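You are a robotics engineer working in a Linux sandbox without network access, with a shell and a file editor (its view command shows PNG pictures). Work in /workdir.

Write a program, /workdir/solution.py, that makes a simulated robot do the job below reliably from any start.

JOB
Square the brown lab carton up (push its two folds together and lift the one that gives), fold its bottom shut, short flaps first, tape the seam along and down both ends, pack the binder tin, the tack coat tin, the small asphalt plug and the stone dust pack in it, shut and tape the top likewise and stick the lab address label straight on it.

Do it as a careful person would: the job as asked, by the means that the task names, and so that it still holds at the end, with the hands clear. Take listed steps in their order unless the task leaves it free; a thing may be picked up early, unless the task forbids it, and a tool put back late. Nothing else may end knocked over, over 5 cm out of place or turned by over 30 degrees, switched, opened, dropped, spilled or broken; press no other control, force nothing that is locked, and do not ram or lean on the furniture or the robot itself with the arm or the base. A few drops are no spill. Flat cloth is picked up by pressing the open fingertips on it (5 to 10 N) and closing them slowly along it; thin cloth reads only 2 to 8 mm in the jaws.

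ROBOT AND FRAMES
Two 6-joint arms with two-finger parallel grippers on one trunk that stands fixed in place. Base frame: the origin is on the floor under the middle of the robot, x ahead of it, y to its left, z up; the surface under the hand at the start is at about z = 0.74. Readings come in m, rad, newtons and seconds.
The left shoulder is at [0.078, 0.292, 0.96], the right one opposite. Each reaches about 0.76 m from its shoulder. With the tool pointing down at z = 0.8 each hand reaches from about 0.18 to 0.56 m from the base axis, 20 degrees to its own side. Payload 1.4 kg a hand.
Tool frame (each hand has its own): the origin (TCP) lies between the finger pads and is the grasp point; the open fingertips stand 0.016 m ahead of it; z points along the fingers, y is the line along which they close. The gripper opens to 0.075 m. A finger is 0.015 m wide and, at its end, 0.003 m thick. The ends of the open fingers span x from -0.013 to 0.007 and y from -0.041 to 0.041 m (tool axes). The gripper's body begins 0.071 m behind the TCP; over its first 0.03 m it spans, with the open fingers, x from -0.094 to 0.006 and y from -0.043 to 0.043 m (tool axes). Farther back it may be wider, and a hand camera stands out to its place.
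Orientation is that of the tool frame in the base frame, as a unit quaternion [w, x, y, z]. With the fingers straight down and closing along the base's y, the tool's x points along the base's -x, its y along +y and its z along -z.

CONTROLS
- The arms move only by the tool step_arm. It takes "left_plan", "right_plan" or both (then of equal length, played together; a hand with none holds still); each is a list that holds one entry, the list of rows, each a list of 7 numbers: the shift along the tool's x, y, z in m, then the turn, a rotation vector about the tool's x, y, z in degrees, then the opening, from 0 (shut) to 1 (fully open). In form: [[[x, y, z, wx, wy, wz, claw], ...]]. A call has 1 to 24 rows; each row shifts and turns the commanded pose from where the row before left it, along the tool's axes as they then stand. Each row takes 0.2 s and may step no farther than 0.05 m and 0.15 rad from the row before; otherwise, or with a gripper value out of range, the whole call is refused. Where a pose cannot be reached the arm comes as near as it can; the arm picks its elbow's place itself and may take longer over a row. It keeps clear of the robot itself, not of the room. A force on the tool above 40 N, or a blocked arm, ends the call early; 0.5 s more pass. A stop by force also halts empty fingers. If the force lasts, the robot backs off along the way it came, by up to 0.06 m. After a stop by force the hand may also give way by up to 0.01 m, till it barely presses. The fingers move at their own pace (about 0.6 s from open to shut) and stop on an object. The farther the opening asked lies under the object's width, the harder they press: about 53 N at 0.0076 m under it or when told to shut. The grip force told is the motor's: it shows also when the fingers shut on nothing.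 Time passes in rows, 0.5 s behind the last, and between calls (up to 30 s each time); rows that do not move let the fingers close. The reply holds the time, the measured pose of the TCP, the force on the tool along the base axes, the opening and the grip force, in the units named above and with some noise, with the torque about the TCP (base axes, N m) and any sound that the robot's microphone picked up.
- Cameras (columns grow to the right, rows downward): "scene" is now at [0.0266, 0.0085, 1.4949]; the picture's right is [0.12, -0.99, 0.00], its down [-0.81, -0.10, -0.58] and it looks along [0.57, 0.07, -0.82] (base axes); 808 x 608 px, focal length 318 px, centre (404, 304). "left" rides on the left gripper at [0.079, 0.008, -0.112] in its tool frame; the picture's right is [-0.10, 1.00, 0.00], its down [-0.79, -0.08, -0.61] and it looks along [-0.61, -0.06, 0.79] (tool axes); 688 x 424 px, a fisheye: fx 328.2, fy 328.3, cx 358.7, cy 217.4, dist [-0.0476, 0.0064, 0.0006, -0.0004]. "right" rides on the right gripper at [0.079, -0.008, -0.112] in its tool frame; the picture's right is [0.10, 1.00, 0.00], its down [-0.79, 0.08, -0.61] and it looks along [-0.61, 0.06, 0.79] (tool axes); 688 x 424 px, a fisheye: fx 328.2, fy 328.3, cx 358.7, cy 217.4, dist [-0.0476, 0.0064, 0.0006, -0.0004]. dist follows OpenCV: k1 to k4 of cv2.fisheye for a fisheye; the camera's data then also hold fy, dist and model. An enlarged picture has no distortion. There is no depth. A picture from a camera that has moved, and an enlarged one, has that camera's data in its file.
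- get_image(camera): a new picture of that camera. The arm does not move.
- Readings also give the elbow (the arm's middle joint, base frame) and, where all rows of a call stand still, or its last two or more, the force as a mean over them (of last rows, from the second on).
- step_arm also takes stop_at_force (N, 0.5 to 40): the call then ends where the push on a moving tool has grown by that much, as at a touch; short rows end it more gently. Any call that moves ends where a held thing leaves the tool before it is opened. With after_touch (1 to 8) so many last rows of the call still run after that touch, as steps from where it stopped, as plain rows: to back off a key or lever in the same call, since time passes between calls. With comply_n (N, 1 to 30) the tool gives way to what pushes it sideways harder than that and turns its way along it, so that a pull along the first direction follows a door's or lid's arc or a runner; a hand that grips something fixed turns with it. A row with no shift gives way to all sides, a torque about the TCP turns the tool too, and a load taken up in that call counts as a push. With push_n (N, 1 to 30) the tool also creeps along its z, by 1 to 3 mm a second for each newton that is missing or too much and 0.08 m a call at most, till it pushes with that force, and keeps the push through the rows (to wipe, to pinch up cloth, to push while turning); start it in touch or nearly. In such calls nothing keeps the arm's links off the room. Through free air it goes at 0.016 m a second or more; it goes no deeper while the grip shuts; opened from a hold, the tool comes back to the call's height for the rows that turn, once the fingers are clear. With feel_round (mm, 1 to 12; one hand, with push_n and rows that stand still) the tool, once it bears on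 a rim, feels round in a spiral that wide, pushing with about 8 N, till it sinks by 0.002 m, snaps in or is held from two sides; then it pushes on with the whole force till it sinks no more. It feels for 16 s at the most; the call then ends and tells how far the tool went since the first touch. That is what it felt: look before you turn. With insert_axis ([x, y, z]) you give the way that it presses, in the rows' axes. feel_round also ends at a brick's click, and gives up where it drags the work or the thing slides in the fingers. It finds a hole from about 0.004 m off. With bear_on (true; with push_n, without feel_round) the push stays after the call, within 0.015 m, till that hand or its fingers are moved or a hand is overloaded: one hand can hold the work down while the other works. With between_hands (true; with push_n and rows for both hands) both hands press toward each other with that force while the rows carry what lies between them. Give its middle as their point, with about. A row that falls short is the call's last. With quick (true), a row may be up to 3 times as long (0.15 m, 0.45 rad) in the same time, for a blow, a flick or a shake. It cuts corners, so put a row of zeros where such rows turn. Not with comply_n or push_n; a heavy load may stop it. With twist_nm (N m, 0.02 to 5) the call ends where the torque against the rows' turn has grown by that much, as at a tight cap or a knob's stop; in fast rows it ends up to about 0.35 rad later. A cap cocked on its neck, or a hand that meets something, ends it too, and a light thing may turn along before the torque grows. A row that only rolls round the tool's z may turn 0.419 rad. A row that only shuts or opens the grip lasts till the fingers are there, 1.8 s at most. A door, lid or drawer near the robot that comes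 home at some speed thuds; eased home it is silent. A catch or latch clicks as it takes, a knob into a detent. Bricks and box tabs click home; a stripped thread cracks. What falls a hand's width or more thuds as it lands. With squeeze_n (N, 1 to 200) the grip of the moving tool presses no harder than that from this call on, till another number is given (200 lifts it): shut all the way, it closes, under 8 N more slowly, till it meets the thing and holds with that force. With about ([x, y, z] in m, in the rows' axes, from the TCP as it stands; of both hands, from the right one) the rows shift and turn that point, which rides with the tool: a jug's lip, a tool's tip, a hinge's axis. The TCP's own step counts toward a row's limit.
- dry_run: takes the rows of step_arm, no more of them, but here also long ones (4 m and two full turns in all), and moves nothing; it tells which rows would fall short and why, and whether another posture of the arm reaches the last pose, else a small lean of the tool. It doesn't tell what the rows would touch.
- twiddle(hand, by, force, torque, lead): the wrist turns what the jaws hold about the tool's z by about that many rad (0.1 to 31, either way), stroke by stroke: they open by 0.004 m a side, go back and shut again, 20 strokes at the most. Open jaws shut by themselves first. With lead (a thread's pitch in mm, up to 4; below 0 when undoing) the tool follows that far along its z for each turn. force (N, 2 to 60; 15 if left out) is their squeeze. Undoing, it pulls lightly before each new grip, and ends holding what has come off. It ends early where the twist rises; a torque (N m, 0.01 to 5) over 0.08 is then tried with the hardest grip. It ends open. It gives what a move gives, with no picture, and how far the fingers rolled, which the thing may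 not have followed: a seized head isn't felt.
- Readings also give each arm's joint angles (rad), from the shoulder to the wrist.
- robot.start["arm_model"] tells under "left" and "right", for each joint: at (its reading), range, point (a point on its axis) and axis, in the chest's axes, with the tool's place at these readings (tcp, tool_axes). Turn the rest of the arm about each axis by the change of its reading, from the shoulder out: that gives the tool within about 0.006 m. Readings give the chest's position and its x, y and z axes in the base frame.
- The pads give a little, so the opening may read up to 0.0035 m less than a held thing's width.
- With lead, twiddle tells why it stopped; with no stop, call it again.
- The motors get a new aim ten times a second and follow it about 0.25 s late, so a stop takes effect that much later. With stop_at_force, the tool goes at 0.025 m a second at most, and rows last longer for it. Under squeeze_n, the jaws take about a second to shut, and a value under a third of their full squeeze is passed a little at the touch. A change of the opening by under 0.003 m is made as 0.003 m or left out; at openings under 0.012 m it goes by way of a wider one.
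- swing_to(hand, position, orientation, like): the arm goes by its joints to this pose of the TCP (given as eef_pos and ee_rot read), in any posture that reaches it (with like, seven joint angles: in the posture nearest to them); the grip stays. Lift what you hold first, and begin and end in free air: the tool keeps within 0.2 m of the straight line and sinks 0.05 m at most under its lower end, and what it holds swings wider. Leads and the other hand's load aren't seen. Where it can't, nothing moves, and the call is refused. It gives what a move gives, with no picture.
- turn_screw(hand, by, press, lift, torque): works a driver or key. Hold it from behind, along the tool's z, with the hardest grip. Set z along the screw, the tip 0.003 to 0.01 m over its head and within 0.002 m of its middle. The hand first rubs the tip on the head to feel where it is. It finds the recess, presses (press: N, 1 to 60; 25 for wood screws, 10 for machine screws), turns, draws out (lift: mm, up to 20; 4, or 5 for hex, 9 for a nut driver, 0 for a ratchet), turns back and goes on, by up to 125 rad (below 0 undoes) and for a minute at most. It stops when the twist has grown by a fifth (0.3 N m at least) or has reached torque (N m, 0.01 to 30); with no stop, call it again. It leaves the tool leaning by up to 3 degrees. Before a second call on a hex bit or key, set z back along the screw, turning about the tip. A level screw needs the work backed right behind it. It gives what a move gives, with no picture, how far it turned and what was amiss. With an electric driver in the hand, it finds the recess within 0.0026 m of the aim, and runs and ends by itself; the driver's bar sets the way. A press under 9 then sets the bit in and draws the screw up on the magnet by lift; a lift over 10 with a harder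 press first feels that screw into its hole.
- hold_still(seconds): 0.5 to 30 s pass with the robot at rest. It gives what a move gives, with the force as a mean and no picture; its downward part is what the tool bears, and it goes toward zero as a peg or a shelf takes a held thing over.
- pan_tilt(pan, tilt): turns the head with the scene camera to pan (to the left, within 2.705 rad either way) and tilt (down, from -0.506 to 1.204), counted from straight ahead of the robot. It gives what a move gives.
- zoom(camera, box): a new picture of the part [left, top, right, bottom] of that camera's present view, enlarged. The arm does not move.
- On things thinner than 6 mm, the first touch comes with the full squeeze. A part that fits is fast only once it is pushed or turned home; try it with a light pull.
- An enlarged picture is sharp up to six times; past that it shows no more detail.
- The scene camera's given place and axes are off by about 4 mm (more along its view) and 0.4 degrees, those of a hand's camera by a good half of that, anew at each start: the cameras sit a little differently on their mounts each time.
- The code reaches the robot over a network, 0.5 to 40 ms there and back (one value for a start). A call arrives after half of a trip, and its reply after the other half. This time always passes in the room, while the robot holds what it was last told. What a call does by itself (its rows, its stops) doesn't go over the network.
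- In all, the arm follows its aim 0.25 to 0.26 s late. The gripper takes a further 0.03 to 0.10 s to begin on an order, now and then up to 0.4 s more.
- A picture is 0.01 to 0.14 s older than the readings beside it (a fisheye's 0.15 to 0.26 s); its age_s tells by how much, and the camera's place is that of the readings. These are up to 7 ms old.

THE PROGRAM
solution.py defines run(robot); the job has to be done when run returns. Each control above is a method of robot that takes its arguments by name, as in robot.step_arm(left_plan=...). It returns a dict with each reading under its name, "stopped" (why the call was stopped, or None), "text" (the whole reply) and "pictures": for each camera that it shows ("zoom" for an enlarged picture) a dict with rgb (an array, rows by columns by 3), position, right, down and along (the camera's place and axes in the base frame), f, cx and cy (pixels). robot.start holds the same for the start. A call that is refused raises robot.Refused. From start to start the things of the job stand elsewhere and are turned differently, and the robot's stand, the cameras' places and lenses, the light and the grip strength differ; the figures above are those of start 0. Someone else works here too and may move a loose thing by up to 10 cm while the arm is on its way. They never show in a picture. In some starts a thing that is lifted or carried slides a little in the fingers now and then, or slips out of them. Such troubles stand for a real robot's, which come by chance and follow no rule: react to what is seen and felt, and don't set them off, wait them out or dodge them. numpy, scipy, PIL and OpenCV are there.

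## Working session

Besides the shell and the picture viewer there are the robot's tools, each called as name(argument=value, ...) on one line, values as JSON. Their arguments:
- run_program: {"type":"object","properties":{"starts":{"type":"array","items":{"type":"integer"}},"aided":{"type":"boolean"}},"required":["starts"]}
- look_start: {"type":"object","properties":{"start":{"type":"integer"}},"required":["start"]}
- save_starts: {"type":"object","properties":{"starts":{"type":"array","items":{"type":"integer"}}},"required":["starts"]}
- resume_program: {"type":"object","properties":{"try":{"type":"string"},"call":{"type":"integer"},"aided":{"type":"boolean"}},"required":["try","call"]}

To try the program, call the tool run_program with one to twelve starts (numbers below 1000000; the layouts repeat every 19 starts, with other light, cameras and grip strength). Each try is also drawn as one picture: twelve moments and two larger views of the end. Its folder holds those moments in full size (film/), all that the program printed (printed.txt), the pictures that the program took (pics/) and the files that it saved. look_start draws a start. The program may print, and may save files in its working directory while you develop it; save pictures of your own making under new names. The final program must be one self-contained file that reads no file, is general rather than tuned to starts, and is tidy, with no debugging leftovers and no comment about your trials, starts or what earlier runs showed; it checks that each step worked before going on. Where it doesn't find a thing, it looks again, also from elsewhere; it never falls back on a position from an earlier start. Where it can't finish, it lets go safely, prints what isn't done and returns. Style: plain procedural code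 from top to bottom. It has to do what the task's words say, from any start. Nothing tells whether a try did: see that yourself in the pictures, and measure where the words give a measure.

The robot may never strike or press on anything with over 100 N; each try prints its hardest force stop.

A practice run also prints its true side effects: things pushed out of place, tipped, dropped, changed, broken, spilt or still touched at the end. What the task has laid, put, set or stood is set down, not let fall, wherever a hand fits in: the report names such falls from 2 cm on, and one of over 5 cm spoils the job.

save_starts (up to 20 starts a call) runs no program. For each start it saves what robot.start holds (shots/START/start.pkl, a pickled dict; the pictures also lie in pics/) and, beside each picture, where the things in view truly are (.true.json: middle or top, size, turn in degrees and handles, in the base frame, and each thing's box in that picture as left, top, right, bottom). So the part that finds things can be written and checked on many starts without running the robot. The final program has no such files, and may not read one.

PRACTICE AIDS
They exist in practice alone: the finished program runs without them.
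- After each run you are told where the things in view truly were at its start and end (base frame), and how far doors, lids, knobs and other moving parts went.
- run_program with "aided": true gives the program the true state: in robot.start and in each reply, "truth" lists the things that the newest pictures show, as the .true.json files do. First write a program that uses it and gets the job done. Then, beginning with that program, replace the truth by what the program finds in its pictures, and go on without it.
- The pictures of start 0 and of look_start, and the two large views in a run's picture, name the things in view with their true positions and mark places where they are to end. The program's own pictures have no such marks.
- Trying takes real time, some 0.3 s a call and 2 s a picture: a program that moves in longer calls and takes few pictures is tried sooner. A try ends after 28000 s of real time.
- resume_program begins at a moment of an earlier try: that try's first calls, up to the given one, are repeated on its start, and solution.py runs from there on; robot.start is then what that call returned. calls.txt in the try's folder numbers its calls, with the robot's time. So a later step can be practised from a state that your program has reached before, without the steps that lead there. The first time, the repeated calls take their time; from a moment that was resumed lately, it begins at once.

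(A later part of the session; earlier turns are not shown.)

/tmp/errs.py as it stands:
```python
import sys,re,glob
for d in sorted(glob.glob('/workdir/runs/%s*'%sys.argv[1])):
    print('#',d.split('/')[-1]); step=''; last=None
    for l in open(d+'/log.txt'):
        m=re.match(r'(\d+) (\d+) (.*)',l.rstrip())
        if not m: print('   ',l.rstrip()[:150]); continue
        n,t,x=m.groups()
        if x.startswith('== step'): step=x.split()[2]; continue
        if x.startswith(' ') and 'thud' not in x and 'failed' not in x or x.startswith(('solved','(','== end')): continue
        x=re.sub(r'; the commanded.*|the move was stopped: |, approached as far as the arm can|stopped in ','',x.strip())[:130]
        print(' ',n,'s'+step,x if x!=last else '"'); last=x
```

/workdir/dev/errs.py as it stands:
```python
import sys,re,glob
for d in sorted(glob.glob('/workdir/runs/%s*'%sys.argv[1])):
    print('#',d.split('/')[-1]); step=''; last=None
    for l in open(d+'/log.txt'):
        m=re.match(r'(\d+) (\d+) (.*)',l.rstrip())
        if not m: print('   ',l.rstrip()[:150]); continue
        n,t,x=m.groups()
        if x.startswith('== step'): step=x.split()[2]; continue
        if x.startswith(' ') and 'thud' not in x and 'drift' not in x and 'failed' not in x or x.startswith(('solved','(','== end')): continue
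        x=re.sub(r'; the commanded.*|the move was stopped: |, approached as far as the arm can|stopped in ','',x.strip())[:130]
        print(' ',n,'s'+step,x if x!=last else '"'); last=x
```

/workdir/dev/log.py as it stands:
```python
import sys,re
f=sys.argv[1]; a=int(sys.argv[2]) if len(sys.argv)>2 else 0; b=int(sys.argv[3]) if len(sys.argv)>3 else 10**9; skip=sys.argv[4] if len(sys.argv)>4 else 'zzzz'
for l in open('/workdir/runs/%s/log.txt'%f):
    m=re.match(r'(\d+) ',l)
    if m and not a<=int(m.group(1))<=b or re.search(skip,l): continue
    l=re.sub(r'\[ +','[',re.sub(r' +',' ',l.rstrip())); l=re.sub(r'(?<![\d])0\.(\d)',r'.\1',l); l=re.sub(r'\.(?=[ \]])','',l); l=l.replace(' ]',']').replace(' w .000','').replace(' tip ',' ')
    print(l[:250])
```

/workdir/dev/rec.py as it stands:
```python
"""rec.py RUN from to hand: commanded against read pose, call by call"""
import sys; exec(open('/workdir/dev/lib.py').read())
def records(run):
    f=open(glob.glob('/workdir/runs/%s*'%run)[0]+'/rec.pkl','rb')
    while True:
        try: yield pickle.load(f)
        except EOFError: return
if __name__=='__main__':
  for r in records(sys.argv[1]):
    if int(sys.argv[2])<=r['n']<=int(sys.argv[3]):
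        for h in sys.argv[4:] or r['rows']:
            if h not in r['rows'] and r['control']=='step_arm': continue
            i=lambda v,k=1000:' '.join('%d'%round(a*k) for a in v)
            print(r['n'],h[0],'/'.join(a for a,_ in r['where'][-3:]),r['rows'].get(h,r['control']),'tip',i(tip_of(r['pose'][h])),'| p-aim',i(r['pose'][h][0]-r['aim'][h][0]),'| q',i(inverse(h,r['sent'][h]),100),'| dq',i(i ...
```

run_program(starts=[173,175,176,177,180,181,182,183,184,186,187,189], aided=true)

```text
start 173: the program ran to its end; ended at 1344 s after 762 calls; force stops 0; side effects: none; picture: runs/091_start173/film.png
truly, at the start (base frame, m): brown lab carton middle [0.31, 0.185, 0.742], turned -90.0 degrees; binder tin middle [0.487, 0.138, 0.758], turned 17.0 degrees; brown lab carton inside top [0.265, 0.185, 0.828], turned -90.0 degrees; tack coat tin middle [0.569, -0.209, 0.758], turned -170.0 degrees; small asphalt plug middle [0.502, 0.033, 0.759], turned -97.0 degrees; stone dust pack middle [0.525, 0.234, 0.757], turned -141.0 degrees; lab address label middle [0.305, 0.43, 0.815], turned -90.0 degrees; label feeder middle [0.331, 0.43, 0.777], turned -90.0 degrees; brown lab carton left wall middle [0.31, 0.225, 0.749], turned to 2.0 degrees (shut 90.0, open 0.0); red tape gun middle [0.316, -0.221, 0.769], turned 10.0 degrees; brown lab carton left top flap middle [0.4, 0.225, 0.749], turned to 0.0 degrees (shut 90.0, open 0.0); brown lab carton left bottom flap middle [0.22, 0.225, 0.749], turned to 0.0 degrees (shut 90.0, open 0.0); brown lab carton front top flap middle [0.404, 0.185, 0.742], turned to 0.0 degrees (shut 90.0, open 0.0); brown lab carton front bottom flap middle [0.216, 0.185, 0.742], turned to 0.0 degrees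 (shut 90.0, open 0.0); brown lab carton back wall middle [0.31, 0.015, 0.752], turned to 178.0 degrees (shut 90.0, open 0.0); brown lab carton back top flap middle [0.404, 0.015, 0.752], turned to 0.0 degrees (shut 90.0, open 0.0)
truly, at the end (base frame, m): brown lab carton middle [0.474, 0.038, 0.793], turned -90.0 degrees; lab address label middle [0.345, 0.037, 0.846], turned -179.0 degrees; label feeder middle [0.331, 0.43, 0.777], turned -90.0 degrees; red tape gun middle [0.321, -0.221, 0.769], turned 10.0 degrees
truly, parts that move: brown lab carton left wall turns from 90 (shut) to 0 (open) degrees: 2 at the start, 2 to 135 on the way, 89.3 at the end; brown lab carton left top flap turns from 90 (shut) to 0 (open) degrees: 0 at the start, 0 to 154.2 on the way, 93.3 at the end; brown lab carton left bottom flap turns from 90 (shut) to 0 (open) degrees: 0 at the start, 0 to 152.3 on the way, 89.7 at the end; brown lab carton front top flap turns from 90 (shut) to 0 (open) degrees: 0 at the start, -1.1 to 90.5 on the way, 90.3 at the end; brown lab carton front bottom flap turns from 90 (shut) to 0 (open) degrees: 0 at the start, 0 to 90.4 on the way, 90 at the end; brown lab carton back wall turns from 90 (shut) to 0 (open) degrees: 178 at the start, 45 to 178 on the way, 90.7 at the end; brown lab carton back top flap turns from 90 (shut) to 0 (open) degrees: 0 at the start, 0 to 90.5 on the way, 90.1 at the end; brown lab carton right top flap turns from 90 (shut) to 0 (open) degrees: -0 at the start, -0 to 143.8 on the way, 90 at the end

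start 175: the program ran to its end; ended at 1470 s after 817 calls; force stops 0; side effects: none; picture: runs/091_start175/film.png
truly, at the start (base frame, m): binder tin middle [0.669, 0.335, 0.758], turned -121.0 degrees; brown lab carton inside top [0.365, 0.085, 0.828], turned -90.0 degrees; tack coat tin middle [0.685, -0.439, 0.758], turned 27.0 degrees; small asphalt plug middle [0.619, 0.047, 0.759], turned 9.0 degrees; stone dust pack middle [0.559, 0.416, 0.757], turned -168.0 degrees; lab address label middle [0.405, 0.33, 0.815], turned -90.0 degrees; brown lab carton back bottom flap middle [0.316, -0.085, 0.752], turned to 0.0 degrees (shut 90.0, open 0.0); brown lab carton left bottom flap middle [0.32, 0.125, 0.749], turned to 0.0 degrees (shut 90.0, open 0.0); label feeder middle [0.431, 0.33, 0.777], turned -90.0 degrees; brown lab carton left wall middle [0.41, 0.125, 0.749], turned to 2.0 degrees (shut 90.0, open 0.0); brown lab carton back wall middle [0.41, -0.085, 0.752], turned to 178.0 degrees (shut 90.0, open 0.0); brown lab carton front bottom flap middle [0.316, 0.085, 0.742], turned to 0.0 degrees (shut 90.0, open 0.0); brown lab carton left top flap middle [0.5, 0.125, 0.749], turned to 0.0 degrees (shut 90.0, open 0.0); brown lab carton front top flap middle [0.504, 0.085, 0.742], turned to 0.0 degrees (shut 90.0, open 0.0); brown lab carton back top flap middle [0.504, -0.085, 0.752], turned to 0.0 degrees (shut 90.0, open 0.0); red tape gun middle [0.416, -0.321, 0.769], turned 10.0 degrees
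truly, at the end (base frame, m): brown lab carton middle [0.482, -0.063, 0.793], turned -91.0 degrees; lab address label middle [0.354, -0.062, 0.845], turned 178.0 degrees; label feeder middle [0.431, 0.33, 0.777], turned -90.0 degrees; red tape gun middle [0.417, -0.323, 0.769], turned 10.0 degrees
truly, parts that move: brown lab carton back bottom flap turns from 90 (shut) to 0 (open) degrees: 0 at the start, 0 to 90.3 on the way, 90 at the end; brown lab carton left bottom flap turns from 90 (shut) to 0 (open) degrees: 0 at the start, 0 to 149.3 on the way, 89.7 at the end; brown lab carton left wall turns from 90 (shut) to 0 (open) degrees: 2 at the start, 2 to 135 on the way, 88.3 at the end; brown lab carton back wall turns from 90 (shut) to 0 (open) degrees: 178 at the start, 45 to 178 on the way, 91.7 at the end; brown lab carton front bottom flap turns from 90 (shut) to 0 (open) degrees: 0 at the start, 0 to 90.3 on the way, 90 at the end; brown lab carton left top flap turns from 90 (shut) to 0 (open) degrees: 0 at the start, 0 to 155 on the way, 93.6 at the end; brown lab carton front top flap turns from 90 (shut) to 0 (open) degrees: 0 at the start, -2.8 to 90.4 on the way, 90.3 at the end; brown lab carton back top flap turns from 90 (shut) to 0 (open) degrees: 0 at the start, -0.1 to 90.3 on the way, 90 at the end

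start 176: the program ran to its end; ended at 1582 s after 888 calls; force stops 0; side effects: none; picture: runs/091_start176/film.png
truly, at the start (base frame, m): brown lab carton middle [0.31, 0.085, 0.742], turned -90.0 degrees; binder tin middle [0.556, 0.331, 0.758], turned -143.0 degrees; brown lab carton inside top [0.265, 0.085, 0.828], turned -90.0 degrees; tack coat tin middle [0.539, -0.409, 0.758], turned -17.0 degrees; small asphalt plug middle [0.524, -0.067, 0.759], turned -109.0 degrees; stone dust pack middle [0.437, 0.457, 0.757], turned 95.0 degrees; lab address label middle [0.305, 0.33, 0.815], turned -90.0 degrees; red tape gun middle [0.316, -0.321, 0.769], turned 10.0 degrees; label feeder middle [0.331, 0.33, 0.777], turned -90.0 degrees; brown lab carton left wall middle [0.31, 0.125, 0.749], turned to 2.0 degrees (shut 90.0, open 0.0); brown lab carton left top flap middle [0.4, 0.125, 0.749], turned to 0.0 degrees (shut 90.0, open 0.0); brown lab carton left bottom flap middle [0.22, 0.125, 0.749], turned to 0.0 degrees (shut 90.0, open 0.0); brown lab carton front top flap middle [0.404, 0.085, 0.742], turned to 0.0 degrees (shut 90.0, open 0.0); brown lab carton front bottom flap middle [0.216, 0.085, 0.742], turned to 0.0 degrees (shut 90.0, open 0.0); brown lab carton right wall middle [0.31, -0.125, 0.745], turned to 2.0 degrees (shut 90.0, open 0.0); brown lab carton right bottom flap middle [0.22, -0.125, 0.745], turned to -0.0 degrees (shut 90.0, open 0.0)
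truly, at the end (base frame, m): brown lab carton middle [0.477, -0.043, 0.792], turned -91.0 degrees; lab address label middle [0.352, -0.032, 0.845], turned 179.0 degrees; label feeder middle [0.331, 0.33, 0.777], turned -90.0 degrees; red tape gun middle [0.315, -0.324, 0.769], turned 9.0 degrees
truly, parts that move: brown lab carton left wall turns from 90 (shut) to 0 (open) degrees: 2 at the start, 2 to 135 on the way, 89.3 at the end; brown lab carton left top flap turns from 90 (shut) to 0 (open) degrees: 0 at the start, 0 to 154.7 on the way, 93.7 at the end; brown lab carton left bottom flap turns from 90 (shut) to 0 (open) degrees: 0 at the start, 0 to 152.6 on the way, 89.8 at the end; brown lab carton front top flap turns from 90 (shut) to 0 (open) degrees: 0 at the start, -3.1 to 90.5 on the way, 90.3 at the end; brown lab carton front bottom flap turns from 90 (shut) to 0 (open) degrees: 0 at the start, 0 to 90.4 on the way, 90 at the end; brown lab carton right wall turns from 90 (shut) to 0 (open) degrees: 2 at the start, 2 to 135 on the way, 89.3 at the end; brown lab carton right bottom flap turns from 90 (shut) to 0 (open) degrees: -0 at the start, -0 to 144.5 on the way, 89.7 at the end; brown lab carton right top flap turns from 90 (shut) to 0 (open) degrees: -0 at the start, -0 to 147 on the way, 90 at the end

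start 177: the program ran to its end; ended at 1314 s after 784 calls; force stops 0; side effects: none; picture: runs/091_start177/film.png
truly, at the start (base frame, m): brown lab carton middle [0.468, 0.139, 0.742], turned -63.0 degrees; binder tin middle [0.634, 0.363, 0.758], turned -71.0 degrees; brown lab carton inside top [0.428, 0.118, 0.828], turned -63.0 degrees; tack coat tin middle [0.758, -0.34, 0.758], turned -39.0 degrees; small asphalt plug middle [0.664, 0.184, 0.759], turned 172.0 degrees; stone dust pack middle [0.536, 0.384, 0.757], turned -13.0 degrees; lab address label middle [0.39, 0.436, 0.815], turned -88.0 degrees; brown lab carton back bottom flap middle [0.462, -0.055, 0.752], turned to 0.0 degrees (shut 90.0, open 0.0); brown lab carton front bottom flap middle [0.384, 0.096, 0.742], turned to 0.0 degrees (shut 90.0, open 0.0); brown lab carton left bottom flap middle [0.369, 0.133, 0.749], turned to 0.0 degrees (shut 90.0, open 0.0); label feeder middle [0.416, 0.437, 0.777], turned -88.0 degrees; brown lab carton back wall middle [0.546, -0.012, 0.752], turned to 178.0 degrees (shut 90.0, open 0.0); brown lab carton left wall middle [0.449, 0.174, 0.749], turned to 2.0 degrees (shut 90.0, open 0.0); red tape gun middle [0.498, -0.233, 0.769], turned 9.0 degrees; brown lab carton back top flap middle [0.629, 0.031, 0.752], turned to 0.0 degrees (shut 90.0, open 0.0); brown lab carton front top flap middle [0.551, 0.182, 0.742], turned to 0.0 degrees (shut 90.0, open 0.0)
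truly, at the end (base frame, m): brown lab carton middle [0.46, 0.002, 0.793], turned -92.0 degrees; lab address label middle [0.334, 0.002, 0.845], turned -179.0 degrees; label feeder middle [0.416, 0.437, 0.777], turned -88.0 degrees
truly, parts that move: brown lab carton back bottom flap turns from 90 (shut) to 0 (open) degrees: 0 at the start, 0 to 90.3 on the way, 90 at the end; brown lab carton front bottom flap turns from 90 (shut) to 0 (open) degrees: 0 at the start, 0 to 90.3 on the way, 90 at the end; brown lab carton left bottom flap turns from 90 (shut) to 0 (open) degrees: 0 at the start, 0 to 153.5 on the way, 89.7 at the end; brown lab carton back wall turns from 90 (shut) to 0 (open) degrees: 178 at the start, 50 to 178 on the way, 92.2 at the end; brown lab carton left wall turns from 90 (shut) to 0 (open) degrees: 2 at the start, 2 to 130 on the way, 87.8 at the end; brown lab carton back top flap turns from 90 (shut) to 0 (open) degrees: 0 at the start, 0 to 90.3 on the way, 90.2 at the end; brown lab carton front top flap turns from 90 (shut) to 0 (open) degrees: 0 at the start, -5 to 90.4 on the way, 90.2 at the end; brown lab carton left top flap turns from 90 (shut) to 0 (open) degrees: 0 at the start, 0 to 154.2 on the way, 93.2 at the end

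start 180: the program ran to its end; ended at 1291 s after 732 calls; force stops 0; side effects: none; picture: runs/091_start180/film.png
truly, at the start (base frame, m): binder tin middle [0.692, 0.063, 0.758], turned -178.0 degrees; brown lab carton inside top [0.415, 0.135, 0.828], turned -90.0 degrees; tack coat tin middle [0.658, -0.103, 0.758], turned 163.0 degrees; small asphalt plug middle [0.718, -0.337, 0.759], turned -10.0 degrees; stone dust pack middle [0.635, 0.306, 0.757], turned -151.0 degrees; lab address label middle [0.455, 0.38, 0.815], turned -90.0 degrees; brown lab carton left bottom flap middle [0.37, 0.175, 0.749], turned to 0.0 degrees (shut 90.0, open 0.0); brown lab carton front bottom flap middle [0.366, 0.135, 0.742], turned to 0.0 degrees (shut 90.0, open 0.0); brown lab carton left wall middle [0.46, 0.175, 0.749], turned to 2.0 degrees (shut 90.0, open 0.0); label feeder middle [0.481, 0.38, 0.777], turned -90.0 degrees; brown lab carton left top flap middle [0.55, 0.175, 0.749], turned to 0.0 degrees (shut 90.0, open 0.0); red tape gun middle [0.466, -0.271, 0.769], turned 10.0 degrees; brown lab carton front top flap middle [0.554, 0.135, 0.742], turned to 0.0 degrees (shut 90.0, open 0.0); brown lab carton back bottom flap middle [0.366, -0.035, 0.752], turned to 0.0 degrees (shut 90.0, open 0.0); brown lab carton back wall middle [0.46, -0.035, 0.752], turned to 178.0 degrees (shut 90.0, open 0.0); brown lab carton right bottom flap middle [0.37, -0.075, 0.745], turned to -0.0 degrees (shut 90.0, open 0.0)
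truly, at the end (base frame, m): brown lab carton middle [0.477, -0.018, 0.792], turned -92.0 degrees; lab address label middle [0.346, -0.012, 0.845], turned -180.0 degrees; label feeder middle [0.481, 0.38, 0.777], turned -90.0 degrees
truly, parts that move: brown lab carton left bottom flap turns from 90 (shut) to 0 (open) degrees: 0 at the start, 0 to 154 on the way, 89.8 at the end; brown lab carton front bottom flap turns from 90 (shut) to 0 (open) degrees: 0 at the start, 0 to 90.3 on the way, 90 at the end; brown lab carton left wall turns from 90 (shut) to 0 (open) degrees: 2 at the start, 2 to 135 on the way, 87.7 at the end; brown lab carton left top flap turns from 90 (shut) to 0 (open) degrees: 0 at the start, 0 to 159.2 on the way, 96.4 at the end; brown lab carton front top flap turns from 90 (shut) to 0 (open) degrees: 0 at the start, -0.1 to 90.4 on the way, 90.3 at the end; brown lab carton back bottom flap turns from 90 (shut) to 0 (open) degrees: 0 at the start, 0 to 90.3 on the way, 90 at the end; brown lab carton back wall turns from 90 (shut) to 0 (open) degrees: 178 at the start, 45 to 178 on the way, 92.3 at the end; brown lab carton right bottom flap turns from 90 (shut) to 0 (open) degrees: -0 at the start, -0 to 145.3 on the way, 89.7 at the end

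start 181: the program ran to its end; ended at 1312 s after 759 calls; force stops 0; side effects: none; picture: runs/091_start181/film.png
truly, at the start (base frame, m): binder tin middle [0.347, 0.547, 0.758], turned -78.0 degrees; brown lab carton inside top [0.283, 0.208, 0.828], turned -90.0 degrees; tack coat tin middle [0.656, -0.29, 0.758], turned 117.0 degrees; small asphalt plug middle [0.56, -0.188, 0.759], turned -101.0 degrees; stone dust pack middle [0.513, 0.344, 0.757], turned -96.0 degrees; lab address label middle [0.294, 0.417, 0.815], turned -88.0 degrees; brown lab carton back bottom flap middle [0.235, 0.038, 0.752], turned to 0.0 degrees (shut 90.0, open 0.0); brown lab carton back wall middle [0.329, 0.039, 0.752], turned to 178.0 degrees (shut 90.0, open 0.0); brown lab carton left bottom flap middle [0.238, 0.248, 0.749], turned to 0.0 degrees (shut 90.0, open 0.0); label feeder middle [0.32, 0.418, 0.777], turned -88.0 degrees; brown lab carton left wall middle [0.328, 0.249, 0.749], turned to 2.0 degrees (shut 90.0, open 0.0); brown lab carton front bottom flap middle [0.234, 0.208, 0.742], turned to 0.0 degrees (shut 90.0, open 0.0); brown lab carton back top flap middle [0.423, 0.039, 0.752], turned to 0.0 degrees (shut 90.0, open 0.0); brown lab carton left top flap middle [0.418, 0.249, 0.749], turned to 0.0 degrees (shut 90.0, open 0.0); red tape gun middle [0.321, -0.225, 0.769], turned 2.0 degrees; brown lab carton front top flap middle [0.422, 0.209, 0.742], turned to 0.0 degrees (shut 90.0, open 0.0)
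truly, at the end (base frame, m): brown lab carton middle [0.471, 0.021, 0.793], turned -91.0 degrees; lab address label middle [0.345, 0.025, 0.845], turned -180.0 degrees; label feeder middle [0.32, 0.418, 0.777], turned -88.0 degrees; red tape gun middle [0.316, -0.224, 0.769], turned 3.0 degrees
truly, parts that move: brown lab carton back bottom flap turns from 90 (shut) to 0 (open) degrees: 0 at the start, -1.2 to 90.3 on the way, 90 at the end; brown lab carton back wall turns from 90 (shut) to 0 (open) degrees: 178 at the start, 45 to 178 on the way, 90.8 at the end; brown lab carton left bottom flap turns from 90 (shut) to 0 (open) degrees: 0 at the start, 0 to 149.9 on the way, 89.8 at the end; brown lab carton left wall turns from 90 (shut) to 0 (open) degrees: 2 at the start, 2 to 135 on the way, 89.2 at the end; brown lab carton front bottom flap turns from 90 (shut) to 0 (open) degrees: 0 at the start, -1.5 to 90.3 on the way, 90 at the end; brown lab carton back top flap turns from 90 (shut) to 0 (open) degrees: 0 at the start, 0 to 90.5 on the way, 90 at the end; brown lab carton left top flap turns from 90 (shut) to 0 (open) degrees: 0 at the start, 0 to 153.7 on the way, 93 at the end; brown lab carton front top flap turns from 90 (shut) to 0 (open) degrees: 0 at the start, -2.4 to 90.4 on the way, 90.2 at the end

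start 182: the program ran to its end; ended at 1312 s after 757 calls; force stops 0; side effects: none; picture: runs/091_start182/film.png
truly, at the start (base frame, m): brown lab carton middle [0.421, 0.185, 0.742], turned -111.0 degrees; binder tin middle [0.319, 0.402, 0.758], turned 87.0 degrees; brown lab carton inside top [0.379, 0.201, 0.828], turned -111.0 degrees; tack coat tin middle [0.723, -0.347, 0.758], turned -122.0 degrees; small asphalt plug middle [0.7, -0.252, 0.759], turned 38.0 degrees; stone dust pack middle [0.633, 0.569, 0.757], turned 8.0 degrees; lab address label middle [0.429, 0.453, 0.815], turned -57.0 degrees; brown lab carton back bottom flap middle [0.273, 0.059, 0.752], turned to 0.0 degrees (shut 90.0, open 0.0); brown lab carton right bottom flap middle [0.262, 0.02, 0.745], turned to -0.0 degrees (shut 90.0, open 0.0); brown lab carton back wall middle [0.361, 0.026, 0.752], turned to 178.0 degrees (shut 90.0, open 0.0); brown lab carton back top flap middle [0.448, -0.007, 0.752], turned to 0.0 degrees (shut 90.0, open 0.0); label feeder middle [0.451, 0.467, 0.777], turned -57.0 degrees; red tape gun middle [0.407, -0.206, 0.769], turned 10.0 degrees; brown lab carton front bottom flap middle [0.333, 0.218, 0.742], turned to 0.0 degrees (shut 90.0, open 0.0); brown lab carton left bottom flap middle [0.351, 0.254, 0.749], turned to 0.0 degrees (shut 90.0, open 0.0); brown lab carton left wall middle [0.435, 0.223, 0.749], turned to 2.0 degrees (shut 90.0, open 0.0)
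truly, at the end (base frame, m): brown lab carton middle [0.477, 0.06, 0.793], turned -90.0 degrees; lab address label middle [0.348, 0.07, 0.845], turned -180.0 degrees; label feeder middle [0.451, 0.467, 0.777], turned -57.0 degrees
truly, parts that move: brown lab carton back bottom flap turns from 90 (shut) to 0 (open) degrees: 0 at the start, 0 to 90.3 on the way, 90 at the end; brown lab carton right bottom flap turns from 90 (shut) to 0 (open) degrees: -0 at the start, -0 to 144.1 on the way, 89.7 at the end; brown lab carton back wall turns from 90 (shut) to 0 (open) degrees: 178 at the start, 45 to 178 on the way, 90.3 at the end; brown lab carton back top flap turns from 90 (shut) to 0 (open) degrees: 0 at the start, 0 to 90.4 on the way, 90 at the end; brown lab carton front bottom flap turns from 90 (shut) to 0 (open) degrees: 0 at the start, 0 to 90.3 on the way, 90 at the end; brown lab carton left bottom flap turns from 90 (shut) to 0 (open) degrees: 0 at the start, 0 to 148.1 on the way, 89.7 at the end; brown lab carton left wall turns from 90 (shut) to 0 (open) degrees: 2 at the start, 2 to 135 on the way, 89.7 at the end; brown lab carton left top flap turns from 90 (shut) to 0 (open) degrees: 0 at the start, 0 to 151.1 on the way, 91.4 at the end

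start 183: the program ran to its end; ended at 1397 s after 784 calls; force stops 0; side effects: none; picture: runs/091_start183/film.png
truly, at the start (base frame, m): brown lab carton middle [0.282, 0.156, 0.742], turned -84.0 degrees; binder tin middle [0.532, 0.199, 0.758], turned -29.0 degrees; brown lab carton inside top [0.237, 0.151, 0.828], turned -84.0 degrees; tack coat tin middle [0.542, -0.246, 0.758], turned -83.0 degrees; small asphalt plug middle [0.532, 0.101, 0.759], turned -101.0 degrees; stone dust pack middle [0.634, 0.309, 0.757], turned -11.0 degrees; lab address label middle [0.377, 0.385, 0.815], turned -95.0 degrees; brown lab carton back wall middle [0.3, -0.013, 0.752], turned to 178.0 degrees (shut 90.0, open 0.0); label feeder middle [0.403, 0.382, 0.777], turned -95.0 degrees; brown lab carton back bottom flap middle [0.206, -0.023, 0.752], turned to 0.0 degrees (shut 90.0, open 0.0); brown lab carton back top flap middle [0.393, -0.004, 0.752], turned to 0.0 degrees (shut 90.0, open 0.0); brown lab carton left wall middle [0.278, 0.195, 0.749], turned to 2.0 degrees (shut 90.0, open 0.0); brown lab carton left top flap middle [0.367, 0.205, 0.749], turned to 0.0 degrees (shut 90.0, open 0.0); brown lab carton front bottom flap middle [0.188, 0.146, 0.742], turned to 0.0 degrees (shut 90.0, open 0.0); brown lab carton front top flap middle [0.375, 0.165, 0.742], turned to 0.0 degrees (shut 90.0, open 0.0); brown lab carton left bottom flap middle [0.188, 0.186, 0.749], turned to 0.0 degrees (shut 90.0, open 0.0)
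truly, at the end (base frame, m): brown lab carton middle [0.481, -0.001, 0.793], turned -91.0 degrees; lab address label middle [0.354, 0.008, 0.845], turned -179.0 degrees; label feeder middle [0.403, 0.382, 0.777], turned -95.0 degrees; red tape gun middle [0.351, -0.261, 0.769], turned 9.0 degrees
truly, parts that move: brown lab carton back wall turns from 90 (shut) to 0 (open) degrees: 178 at the start, 45 to 178 on the way, 92.1 at the end; brown lab carton back bottom flap turns from 90 (shut) to 0 (open) degrees: 0 at the start, 0 to 90.3 on the way, 89.9 at the end; brown lab carton back top flap turns from 90 (shut) to 0 (open) degrees: 0 at the start, 0 to 90.3 on the way, 89.8 at the end; brown lab carton left wall turns from 90 (shut) to 0 (open) degrees: 2 at the start, 2 to 135 on the way, 87.9 at the end; brown lab carton left top flap turns from 90 (shut) to 0 (open) degrees: 0 at the start, 0 to 150.3 on the way, 90.8 at the end; brown lab carton front bottom flap turns from 90 (shut) to 0 (open) degrees: 0 at the start, 0 to 90.3 on the way, 90 at the end; brown lab carton front top flap turns from 90 (shut) to 0 (open) degrees: 0 at the start, -1.7 to 90.3 on the way, 90.2 at the end; brown lab carton left bottom flap turns from 90 (shut) to 0 (open) degrees: 0 at the start, 0 to 150.6 on the way, 89.7 at the end

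start 184: the program ran to its end; ended at 1306 s after 741 calls; force stops 0; side effects: none; picture: runs/091_start184/film.png
truly, at the start (base frame, m): brown lab carton middle [0.3, 0.156, 0.742], turned -78.0 degrees; binder tin middle [0.473, 0.306, 0.758], turned -99.0 degrees; brown lab carton inside top [0.257, 0.147, 0.828], turned -78.0 degrees; tack coat tin middle [0.552, -0.271, 0.758], turned -71.0 degrees; small asphalt plug middle [0.519, 0.143, 0.759], turned -48.0 degrees; stone dust pack middle [0.46, 0.507, 0.757], turned 3.0 degrees; lab address label middle [0.289, 0.402, 0.815], turned -126.0 degrees; brown lab carton back bottom flap middle [0.245, -0.03, 0.752], turned to 0.0 degrees (shut 90.0, open 0.0); label feeder middle [0.31, 0.387, 0.777], turned -126.0 degrees; brown lab carton back wall middle [0.336, -0.01, 0.752], turned to 178.0 degrees (shut 90.0, open 0.0); brown lab carton left wall middle [0.292, 0.195, 0.749], turned to 2.0 degrees (shut 90.0, open 0.0); brown lab carton left bottom flap middle [0.204, 0.176, 0.749], turned to 0.0 degrees (shut 90.0, open 0.0); brown lab carton left top flap middle [0.38, 0.214, 0.749], turned to 0.0 degrees (shut 90.0, open 0.0); brown lab carton back top flap middle [0.428, 0.01, 0.752], turned to 0.0 degrees (shut 90.0, open 0.0); brown lab carton front bottom flap middle [0.209, 0.136, 0.742], turned to 0.0 degrees (shut 90.0, open 0.0); brown lab carton front top flap middle [0.392, 0.176, 0.742], turned to 0.0 degrees (shut 90.0, open 0.0)
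truly, at the end (base frame, m): brown lab carton middle [0.481, 0.0, 0.793], turned -92.0 degrees; brown lab carton inside top [0.395, 0.003, 0.748], turned -92.0 degrees; lab address label middle [0.353, 0.005, 0.845], turned 180.0 degrees; label feeder middle [0.31, 0.387, 0.777], turned -126.0 degrees; red tape gun middle [0.318, -0.266, 0.769], turned 12.0 degrees
truly, parts that move: brown lab carton back bottom flap turns from 90 (shut) to 0 (open) degrees: 0 at the start, 0 to 90.3 on the way, 89.9 at the end; brown lab carton back wall turns from 90 (shut) to 0 (open) degrees: 178 at the start, 45 to 178 on the way, 92.2 at the end; brown lab carton left wall turns from 90 (shut) to 0 (open) degrees: 2 at the start, 2 to 135 on the way, 87.8 at the end; brown lab carton left bottom flap turns from 90 (shut) to 0 (open) degrees: 0 at the start, 0 to 155 on the way, 89.8 at the end; brown lab carton left top flap turns from 90 (shut) to 0 (open) degrees: 0 at the start, 0 to 155.5 on the way, 94 at the end; brown lab carton back top flap turns from 90 (shut) to 0 (open) degrees: 0 at the start, -0.2 to 90.3 on the way, 90.1 at the end; brown lab carton front bottom flap turns from 90 (shut) to 0 (open) degrees: 0 at the start, 0 to 90.4 on the way, 90 at the end; brown lab carton front top flap turns from 90 (shut) to 0 (open) degrees: 0 at the start, -0.8 to 90.4 on the way, 90.2 at the end

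start 186: the program ran to its end; ended at 1378 s after 795 calls; force stops 0; side effects: none; picture: runs/091_start186/film.png
truly, at the start (base frame, m): binder tin middle [0.568, 0.136, 0.758], turned -117.0 degrees; brown lab carton inside top [0.327, 0.138, 0.828], turned -97.0 degrees; tack coat tin middle [0.683, -0.219, 0.758], turned -133.0 degrees; small asphalt plug middle [0.639, -0.422, 0.759], turned 140.0 degrees; stone dust pack middle [0.604, 0.483, 0.757], turned 136.0 degrees; lab address label middle [0.438, 0.444, 0.815], turned -106.0 degrees; red tape gun middle [0.37, -0.275, 0.769], turned 10.0 degrees; brown lab carton left bottom flap middle [0.286, 0.183, 0.749], turned to 0.0 degrees (shut 90.0, open 0.0); brown lab carton left wall middle [0.376, 0.173, 0.749], turned to 2.0 degrees (shut 90.0, open 0.0); brown lab carton front bottom flap middle [0.278, 0.144, 0.742], turned to 0.0 degrees (shut 90.0, open 0.0); brown lab carton left top flap middle [0.465, 0.162, 0.749], turned to 0.0 degrees (shut 90.0, open 0.0); brown lab carton front top flap middle [0.464, 0.122, 0.742], turned to 0.0 degrees (shut 90.0, open 0.0); label feeder middle [0.463, 0.437, 0.777], turned -106.0 degrees; brown lab carton back bottom flap middle [0.258, -0.025, 0.752], turned to 0.0 degrees (shut 90.0, open 0.0); brown lab carton back wall middle [0.351, -0.036, 0.752], turned to 178.0 degrees (shut 90.0, open 0.0); brown lab carton right wall middle [0.346, -0.076, 0.745], turned to 2.0 degrees (shut 90.0, open 0.0)
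truly, at the end (base frame, m): brown lab carton middle [0.479, -0.02, 0.792], turned -90.0 degrees; lab address label middle [0.355, -0.015, 0.845], turned -179.0 degrees; label feeder middle [0.463, 0.437, 0.777], turned -106.0 degrees; red tape gun middle [0.361, -0.278, 0.769], turned 9.0 degrees
truly, parts that move: brown lab carton left bottom flap turns from 90 (shut) to 0 (open) degrees: 0 at the start, 0 to 151.6 on the way, 89.7 at the end; brown lab carton left wall turns from 90 (shut) to 0 (open) degrees: 2 at the start, 2 to 135 on the way, 89.9 at the end; brown lab carton front bottom flap turns from 90 (shut) to 0 (open) degrees: 0 at the start, 0 to 90.3 on the way, 90 at the end; brown lab carton left top flap turns from 90 (shut) to 0 (open) degrees: 0 at the start, 0 to 154.9 on the way, 93.6 at the end; brown lab carton front top flap turns from 90 (shut) to 0 (open) degrees: 0 at the start, -2.1 to 90.4 on the way, 90.2 at the end; brown lab carton back bottom flap turns from 90 (shut) to 0 (open) degrees: 0 at the start, 0 to 90.4 on the way, 90 at the end; brown lab carton back wall turns from 90 (shut) to 0 (open) degrees: 178 at the start, 45 to 178 on the way, 90.1 at the end; brown lab carton right wall turns from 90 (shut) to 0 (open) degrees: 2 at the start, 2 to 135 on the way, 89.9 at the end

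start 187: the program ran to its end; ended at 1319 s after 740 calls; force stops 0; side effects: none; picture: runs/091_start187/film.png
truly, at the start (base frame, m): binder tin middle [0.312, 0.409, 0.758], turned 113.0 degrees; brown lab carton inside top [0.365, 0.135, 0.828], turned -90.0 degrees; tack coat tin middle [0.579, -0.419, 0.758], turned -116.0 degrees; small asphalt plug middle [0.667, -0.263, 0.759], turned -162.0 degrees; stone dust pack middle [0.609, 0.333, 0.757], turned -176.0 degrees; lab address label middle [0.405, 0.38, 0.815], turned -90.0 degrees; brown lab carton back bottom flap middle [0.316, -0.035, 0.752], turned to 0.0 degrees (shut 90.0, open 0.0); brown lab carton left bottom flap middle [0.32, 0.175, 0.749], turned to 0.0 degrees (shut 90.0, open 0.0); brown lab carton left wall middle [0.41, 0.175, 0.749], turned to 2.0 degrees (shut 90.0, open 0.0); brown lab carton front bottom flap middle [0.316, 0.135, 0.742], turned to 0.0 degrees (shut 90.0, open 0.0); brown lab carton back wall middle [0.41, -0.035, 0.752], turned to 178.0 degrees (shut 90.0, open 0.0); label feeder middle [0.431, 0.38, 0.777], turned -90.0 degrees; brown lab carton left top flap middle [0.5, 0.175, 0.749], turned to 0.0 degrees (shut 90.0, open 0.0); brown lab carton front top flap middle [0.504, 0.135, 0.742], turned to 0.0 degrees (shut 90.0, open 0.0); brown lab carton back top flap middle [0.504, -0.035, 0.752], turned to 0.0 degrees (shut 90.0, open 0.0); red tape gun middle [0.416, -0.271, 0.769], turned 10.0 degrees
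truly, at the end (base frame, m): brown lab carton middle [0.476, -0.021, 0.793], turned -90.0 degrees; lab address label middle [0.348, -0.025, 0.845], turned 180.0 degrees; label feeder middle [0.431, 0.38, 0.777], turned -90.0 degrees
truly, parts that move: brown lab carton back bottom flap turns from 90 (shut) to 0 (open) degrees: 0 at the start, 0 to 90.4 on the way, 89.9 at the end; brown lab carton left bottom flap turns from 90 (shut) to 0 (open) degrees: 0 at the start, 0 to 153.8 on the way, 89.8 at the end; brown lab carton left wall turns from 90 (shut) to 0 (open) degrees: 2 at the start, 2 to 135 on the way, 89.8 at the end; brown lab carton front bottom flap turns from 90 (shut) to 0 (open) degrees: 0 at the start, 0 to 90.4 on the way, 90 at the end; brown lab carton back wall turns from 90 (shut) to 0 (open) degrees: 178 at the start, 45 to 178 on the way, 90.2 at the end; brown lab carton left top flap turns from 90 (shut) to 0 (open) degrees: 0 at the start, 0 to 156.1 on the way, 94.5 at the end; brown lab carton front top flap turns from 90 (shut) to 0 (open) degrees: 0 at the start, -0.3 to 90.5 on the way, 90.3 at the end; brown lab carton back top flap turns from 90 (shut) to 0 (open) degrees: 0 at the start, 0 to 90.6 on the way, 90 at the end

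start 189: the program ran to its end; ended at 1345 s after 756 calls; force stops 0; side effects: none; picture: runs/091_start189/film.png
truly, at the start (base frame, m): binder tin middle [0.567, 0.276, 0.758], turned -70.0 degrees; brown lab carton inside top [0.265, 0.035, 0.828], turned -90.0 degrees; tack coat tin middle [0.532, -0.224, 0.758], turned 24.0 degrees; small asphalt plug middle [0.568, -0.425, 0.759], turned 172.0 degrees; stone dust pack middle [0.447, 0.361, 0.757], turned 159.0 degrees; lab address label middle [0.305, 0.28, 0.815], turned -90.0 degrees; red tape gun middle [0.316, -0.371, 0.769], turned 10.0 degrees; brown lab carton left wall middle [0.31, 0.075, 0.749], turned to 2.0 degrees (shut 90.0, open 0.0); label feeder middle [0.331, 0.28, 0.777], turned -90.0 degrees; brown lab carton left bottom flap middle [0.22, 0.075, 0.749], turned to 0.0 degrees (shut 90.0, open 0.0); brown lab carton left top flap middle [0.4, 0.075, 0.749], turned to 0.0 degrees (shut 90.0, open 0.0); brown lab carton front bottom flap middle [0.216, 0.035, 0.742], turned to 0.0 degrees (shut 90.0, open 0.0); brown lab carton front top flap middle [0.404, 0.035, 0.742], turned to 0.0 degrees (shut 90.0, open 0.0); brown lab carton back wall middle [0.31, -0.135, 0.752], turned to 178.0 degrees (shut 90.0, open 0.0); brown lab carton right wall middle [0.31, -0.175, 0.745], turned to 2.0 degrees (shut 90.0, open 0.0); brown lab carton right bottom flap middle [0.22, -0.175, 0.745], turned to -0.0 degrees (shut 90.0, open 0.0)
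truly, at the end (base frame, m): brown lab carton middle [0.5, -0.042, 0.793], turned -91.0 degrees; lab address label middle [0.37, -0.039, 0.846], turned -179.0 degrees; red tape gun middle [0.315, -0.373, 0.769], turned 10.0 degrees; label feeder middle [0.331, 0.28, 0.777], turned -90.0 degrees
truly, parts that move: brown lab carton left wall turns from 90 (shut) to 0 (open) degrees: 2 at the start, 2 to 135 on the way, 89 at the end; brown lab carton left bottom flap turns from 90 (shut) to 0 (open) degrees: 0 at the start, 0 to 151.4 on the way, 89.7 at the end; brown lab carton left top flap turns from 90 (shut) to 0 (open) degrees: 0 at the start, 0 to 155 on the way, 93.8 at the end; brown lab carton front bottom flap turns from 90 (shut) to 0 (open) degrees: 0 at the start, 0 to 90.3 on the way, 90 at the end; brown lab carton front top flap turns from 90 (shut) to 0 (open) degrees: 0 at the start, -1.4 to 90.5 on the way, 90.3 at the end; brown lab carton back wall turns from 90 (shut) to 0 (open) degrees: 178 at the start, 45 to 178 on the way, 91 at the end; brown lab carton right wall turns from 90 (shut) to 0 (open) degrees: 2 at the start, 2 to 135 on the way, 89 at the end; brown lab carton right bottom flap turns from 90 (shut) to 0 (open) degrees: -0 at the start, -0 to 145.2 on the way, 89.7 at the end
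```

```bash
cd /workdir; python3 dev/errs.py 091 | cut -c1-200; cp -r src /tmp/src_091
```

```text
# 091_start173
# 091_start175
  302 s12 tape_seam: the seam is not taped all along
  584 s17 pack: the small asphalt plug is no longer where it was
# 091_start176
  301 s12 tape_seam: row 16 (left hand): the arm was blocked (hand on something outside)
  443 s14 pack: the binder tin is no longer where it was
  703 s19 tape_seam: row 17 (left hand): the arm was blocked (hand on something outside)
# 091_start177
  408 s15 pack: row 4 (left hand): the held thing left the tool
  408 s15 withdraw: the stone dust pack slipped out of the fingers
  480 s16 pack: row 5 (right hand): the held thing left the tool
  480 s16 withdraw: the tack coat tin slipped out of the fingers
# 091_start180
# 091_start181
  462 s16 pack: the tack coat tin is no longer where it was
# 091_start182
# 091_start183
  453 s15 pack: the stone dust pack was not gripped
# 091_start184
# 091_start186
  627 s19 tape_seam: row 24 (right hand): the arm was blocked
# 091_start187
# 091_start189
```

View /workdir/runs/091_start184/film.png

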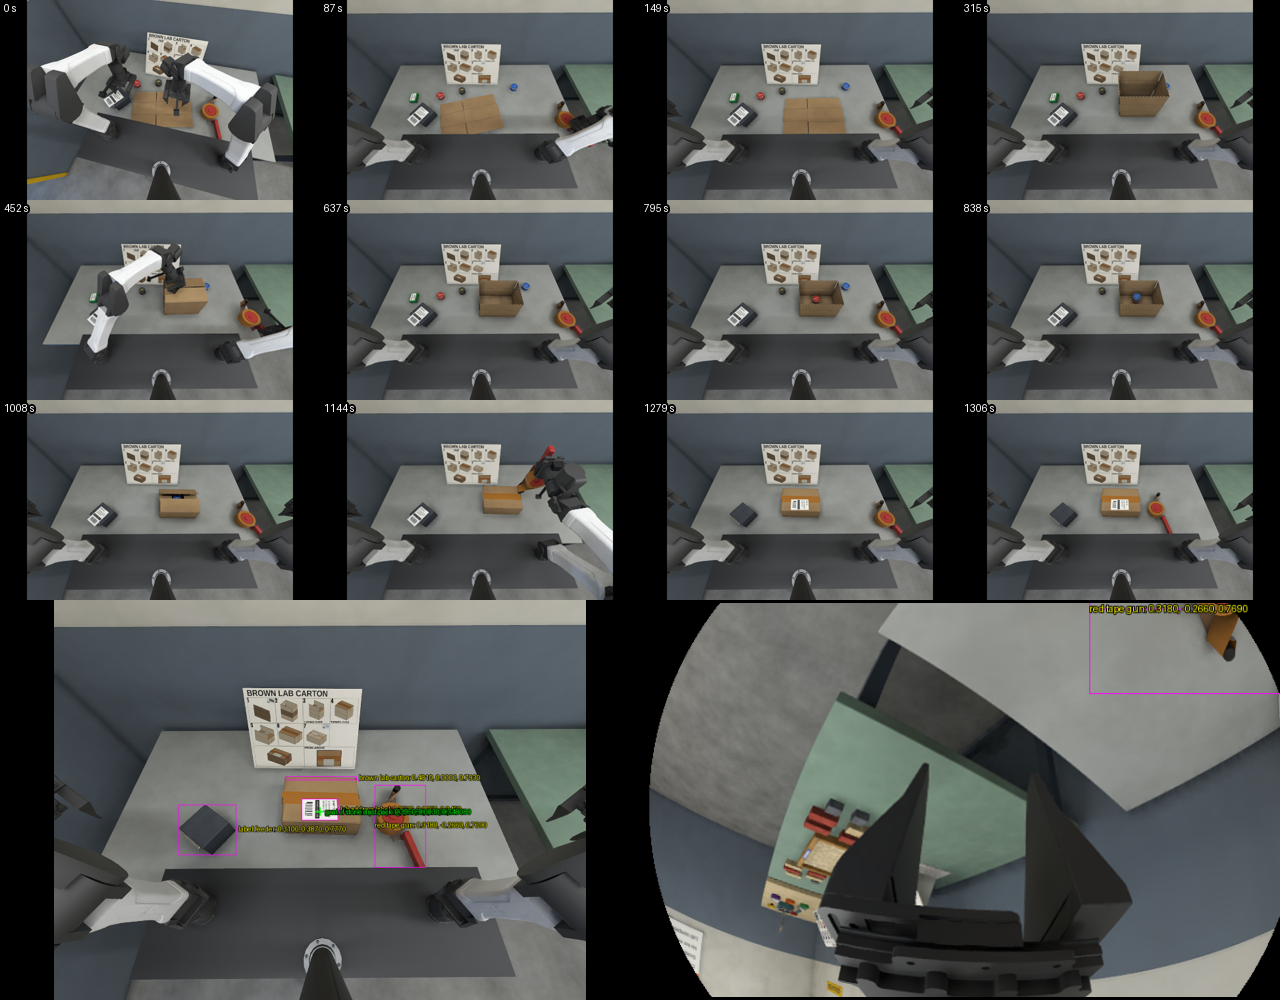

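```bash
cd /workdir; python3 dev/log.py 091_start175 255 345 | cut -c1-200; python3 dev/rec.py 091_start175 268 296 right | cut -c1-230
```

```text
258 425 carton on flaps [.413 -.148] -89.5 fold 90.0 share .97 err [3.3 4.3] -.5 wall 88 bot 90,90,90,89 top 1,-,2,-0
258 425 choose tape the left wall [7 98 -.02 -.012 -20] 27
258 425 choose tape the seam .02 100
260 431 regauge [6.2 2 -.3] 2.5 t91
264 440 regauge [.1 .2 0] -.3 t88 heard: rip, rip
269 455 regauge [-1.3 -.9 -0] -.3 t86 rip, ripheard: snap, rip
278 479 regauge [-5.7 3.3 -.1] -1.1 t89 heard: rip, ripheard: rip
290 512 regauge [6.3 -2.6 -.1] 1.1 t90 ripheard: ripheard: snap
301 531 carton on flaps [.407 -.154] -89.5 fold 90.0 share .96 err [3.6 -1] -1.5 wall 88 bot -,90,-,90 top -,-,-,-
302 531 taped scene False
302 531 tape_seam: the seam is not taped all along
303 531 carton on flaps [.407 -.154] -87.6 fold 90.0 share .96 err [3.6 -1] .5 wall 88 bot -,90,-,90 top -,0,-,-
304 531 taped scene False
306 531 seen scene gun err [1.6 2.3] 1.3 share .63 vis 1.00
308 531 carton on flaps [.407 -.154] -87.6 fold 90.0 share .96 err [3.6 -1] .5 wall 88 bot -,90,-,90 top -,0,-,-
308 531 choose put the carton (.41 -.15 -90) 109
311 537 seen right gun err [4.2 2.7] .1 share .54 vis .37
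317 543 regauge [-2.6 1.1 -1.6] -.3 t0 ripheard: ripheard: snap
318 546 choose hold the long flaps [[.404 -.084 .944] z[.02 -.57 -.82]] 58
324 558 carton on flaps [.409 -.15] -87.7 fold 90.0 share .97 err [2.1 1.9] .3 wall 88 bot 90,90,90,90 top 1,-,-,-2
324 558 choose tape the left wall [7 98 -.02 -.012 -10] 24
324 558 choose tape the seam .02 79
326 563 regauge [6.2 1.6 -.3] 2.5 t91 ripheard: ripheard: snap
330 573 regauge [-0 .2 -0] -.5 t88 heard: rip, rip
335 587 regauge [-.8 -1.3 0] .0 t86 : rip, ripheard: rip, rip
344 612 regauge [-6.1 3.4 -.1] -1.3 t89 , ripheard: ripheard: rip
270 r tape_seam/roll/move 24 tip 432 -43 1123 | p-aim 2 -33 40 | q 101 10 190 -30 -102 -44 | dq -4 -9 5 2 1 4 | F -1 -5 2 w22 right joints allow a turn about the tool's z of: [2.443, -1.571] heard: rip, rip, rip
271 r tape_seam/roll/move 3 tip 432 -20 1117 | p-aim 2 -10 34 | q 101 10 190 -30 -102 -44 | dq -1 -1 0 -1 -2 -5 | F 0 -4 2 w22 right joints allow a turn about the tool's z of: [2.443, -1.571]
272 r tape_seam/roll/move 24 tip 426 137 996 | p-aim 1 -15 26 | q 122 91 132 -62 -125 -128 | dq -1 -4 5 7 -1 -4 | F -3 -10 3 w22 right joints allow a turn about the tool's z of: [3.316, -0.698] heard: rip, rip
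273 r tape_seam/roll/move 1 tip 427 146 991 | p-aim 1 -7 21 | q 122 91 132 -62 -125 -128 | dq 0 0 1 6 -1 -8 | F -1 -5 4 w22 right joints allow a turn about the tool's z of: [3.316, -0.698]
274 r tape_seam/roll/move 16 tip 424 197 936 | p-aim 2 -1 6 | q 125 121 94 -54 -130 -157 | dq 0 2 2 1 1 7 | F -3 -5 -3 w22 right joints allow a turn about the tool's z of: [3.665, -0.349] heard: rip
275 r tape_seam/roll/move 3 tip 426 203 932 | p-aim 3 -1 6 | q 126 127 85 -49 -132 -166 | dq -1 3 1 -2 1 3 | F -1 -5 -2 w22 right joints allow a turn about the tool's z of: [3.665, -0.349]
279 r tape_seam/roll/move 7 tip 424 204 908 | p-aim 2 -1 8 | q 126 132 86 -55 -130 -166 | dq 0 2 1 -1 1 4 | F 2 4 -5 w22 right joints allow a turn about the tool's z of: [3.665, -0.349]
280 r tape_seam/roll/move 12 tip 424 179 897 | p-aim -4 20 2 | q 122 125 104 -63 -140 -165 | dq 2 3 0 0 8 5 | F -3 -1 -1 w22 right joints allow a turn about the tool's z of: [3.665, -0.349] heard: rip
281 r tape_seam/roll/move 6 tip 423 173 891 | p-aim -6 27 8 | q 121 122 114 -67 -139 -155 | dq 3 3 -1 -2 10 2 | F -5 -2 0 w22 right joints allow a turn about the tool's z of: [3.665, -0.524] heard: rip
282 r tape_seam/roll/move 12 tip 425 214 895 | p-aim 2 -3 8 | q 126 141 69 -46 -130 -154 | dq 0 2 3 -2 0 2 | F -3 -10 -1 w22 right joints allow a turn about the tool's z of: [3.491, -0.524]
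286 r tape_seam/park/anchor swing_to tip 425 214 896 | p-aim 2 -2 8 | q 126 141 69 -46 -130 -154 | dq 0 2 3 -2 0 2 | F -2 -4 -3 w22 
287 r tape_seam/roll/move 24 tip 431 102 1105 | p-aim -1 30 -75 | q 111 33 128 -3 -114 -32 | dq 4 16 14 -20 -4 -11 | F -4 -6 -9 w22 right joints allow a turn about the tool's z of: [2.443, -1.571]
288 r tape_seam/roll/move 7 tip 431 73 1180 | p-aim 0 2 -1 | q 111 33 128 -3 -114 -32 | dq 0 3 2 3 1 2 | F 2 5 -4 w22 right joints allow a turn about the tool's z of: [2.269, -1.745] heard: snap
289 r tape_seam/roll/move 20 tip 437 -274 1193 | p-aim 2 1 8 | q 13 -57 208 -7 -15 -3 | dq 0 3 1 10 0 0 | F 1 1 -2 w22 right joints allow a turn about the tool's z of: [1.92, -1.92]
291 r tape_seam/put_down/travel 24 tip 324 -667 875 | p-aim 20 8 80 | q -109 83 126 104 6 126 | dq 5 -10 -10 13 -6 -6 | F 4 -6 -3 w22 right joints allow a turn about the tool's z of: [0.698, -3.316]
292 r tape_seam/put_down/travel 3 tip 306 -675 799 | p-aim 2 -2 4 | q -109 83 126 104 6 126 | dq 0 2 0 -2 -5 0 | F 1 -1 -3 w22 right joints allow a turn about the tool's z of: [0.698, -3.491]
293 r put_down/lower/move 3 tip 305 -675 772 | p-aim 1 -2 5 | q -109 88 130 96 6 126 | dq 0 1 0 -2 -5 0 | F -4 7 -3 w22 right joints allow a turn about the tool's z of: [0.698, -3.491]
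294 r lower/settle/move 1 tip 305 -672 766 | p-aim 2 -1 5 | q -109 89 131 95 6 126 | dq 1 2 0 -2 -6 0 | F 4 -8 -5 w22 right joints allow a turn about the tool's z of: [0.698, -3.491]
295 r lower/shift/move 4 tip 304 -672 752 | p-aim 2 -1 6 | q -109 91 132 91 6 126 | dq 0 1 0 -2 -6 0 | F -5 9 -2 w22 right joints allow a turn about the tool's z of: [0.698, -3.491]
296 r tape_seam/put_down/lower 2 tip 304 -674 752 | p-aim 1 -2 6 | q -109 94 133 88 1 126 | dq 0 -1 -1 0 0 0 | F 1 -2 2 w22 right joints allow a turn about the tool's z of: [0.698, -3.491]
```

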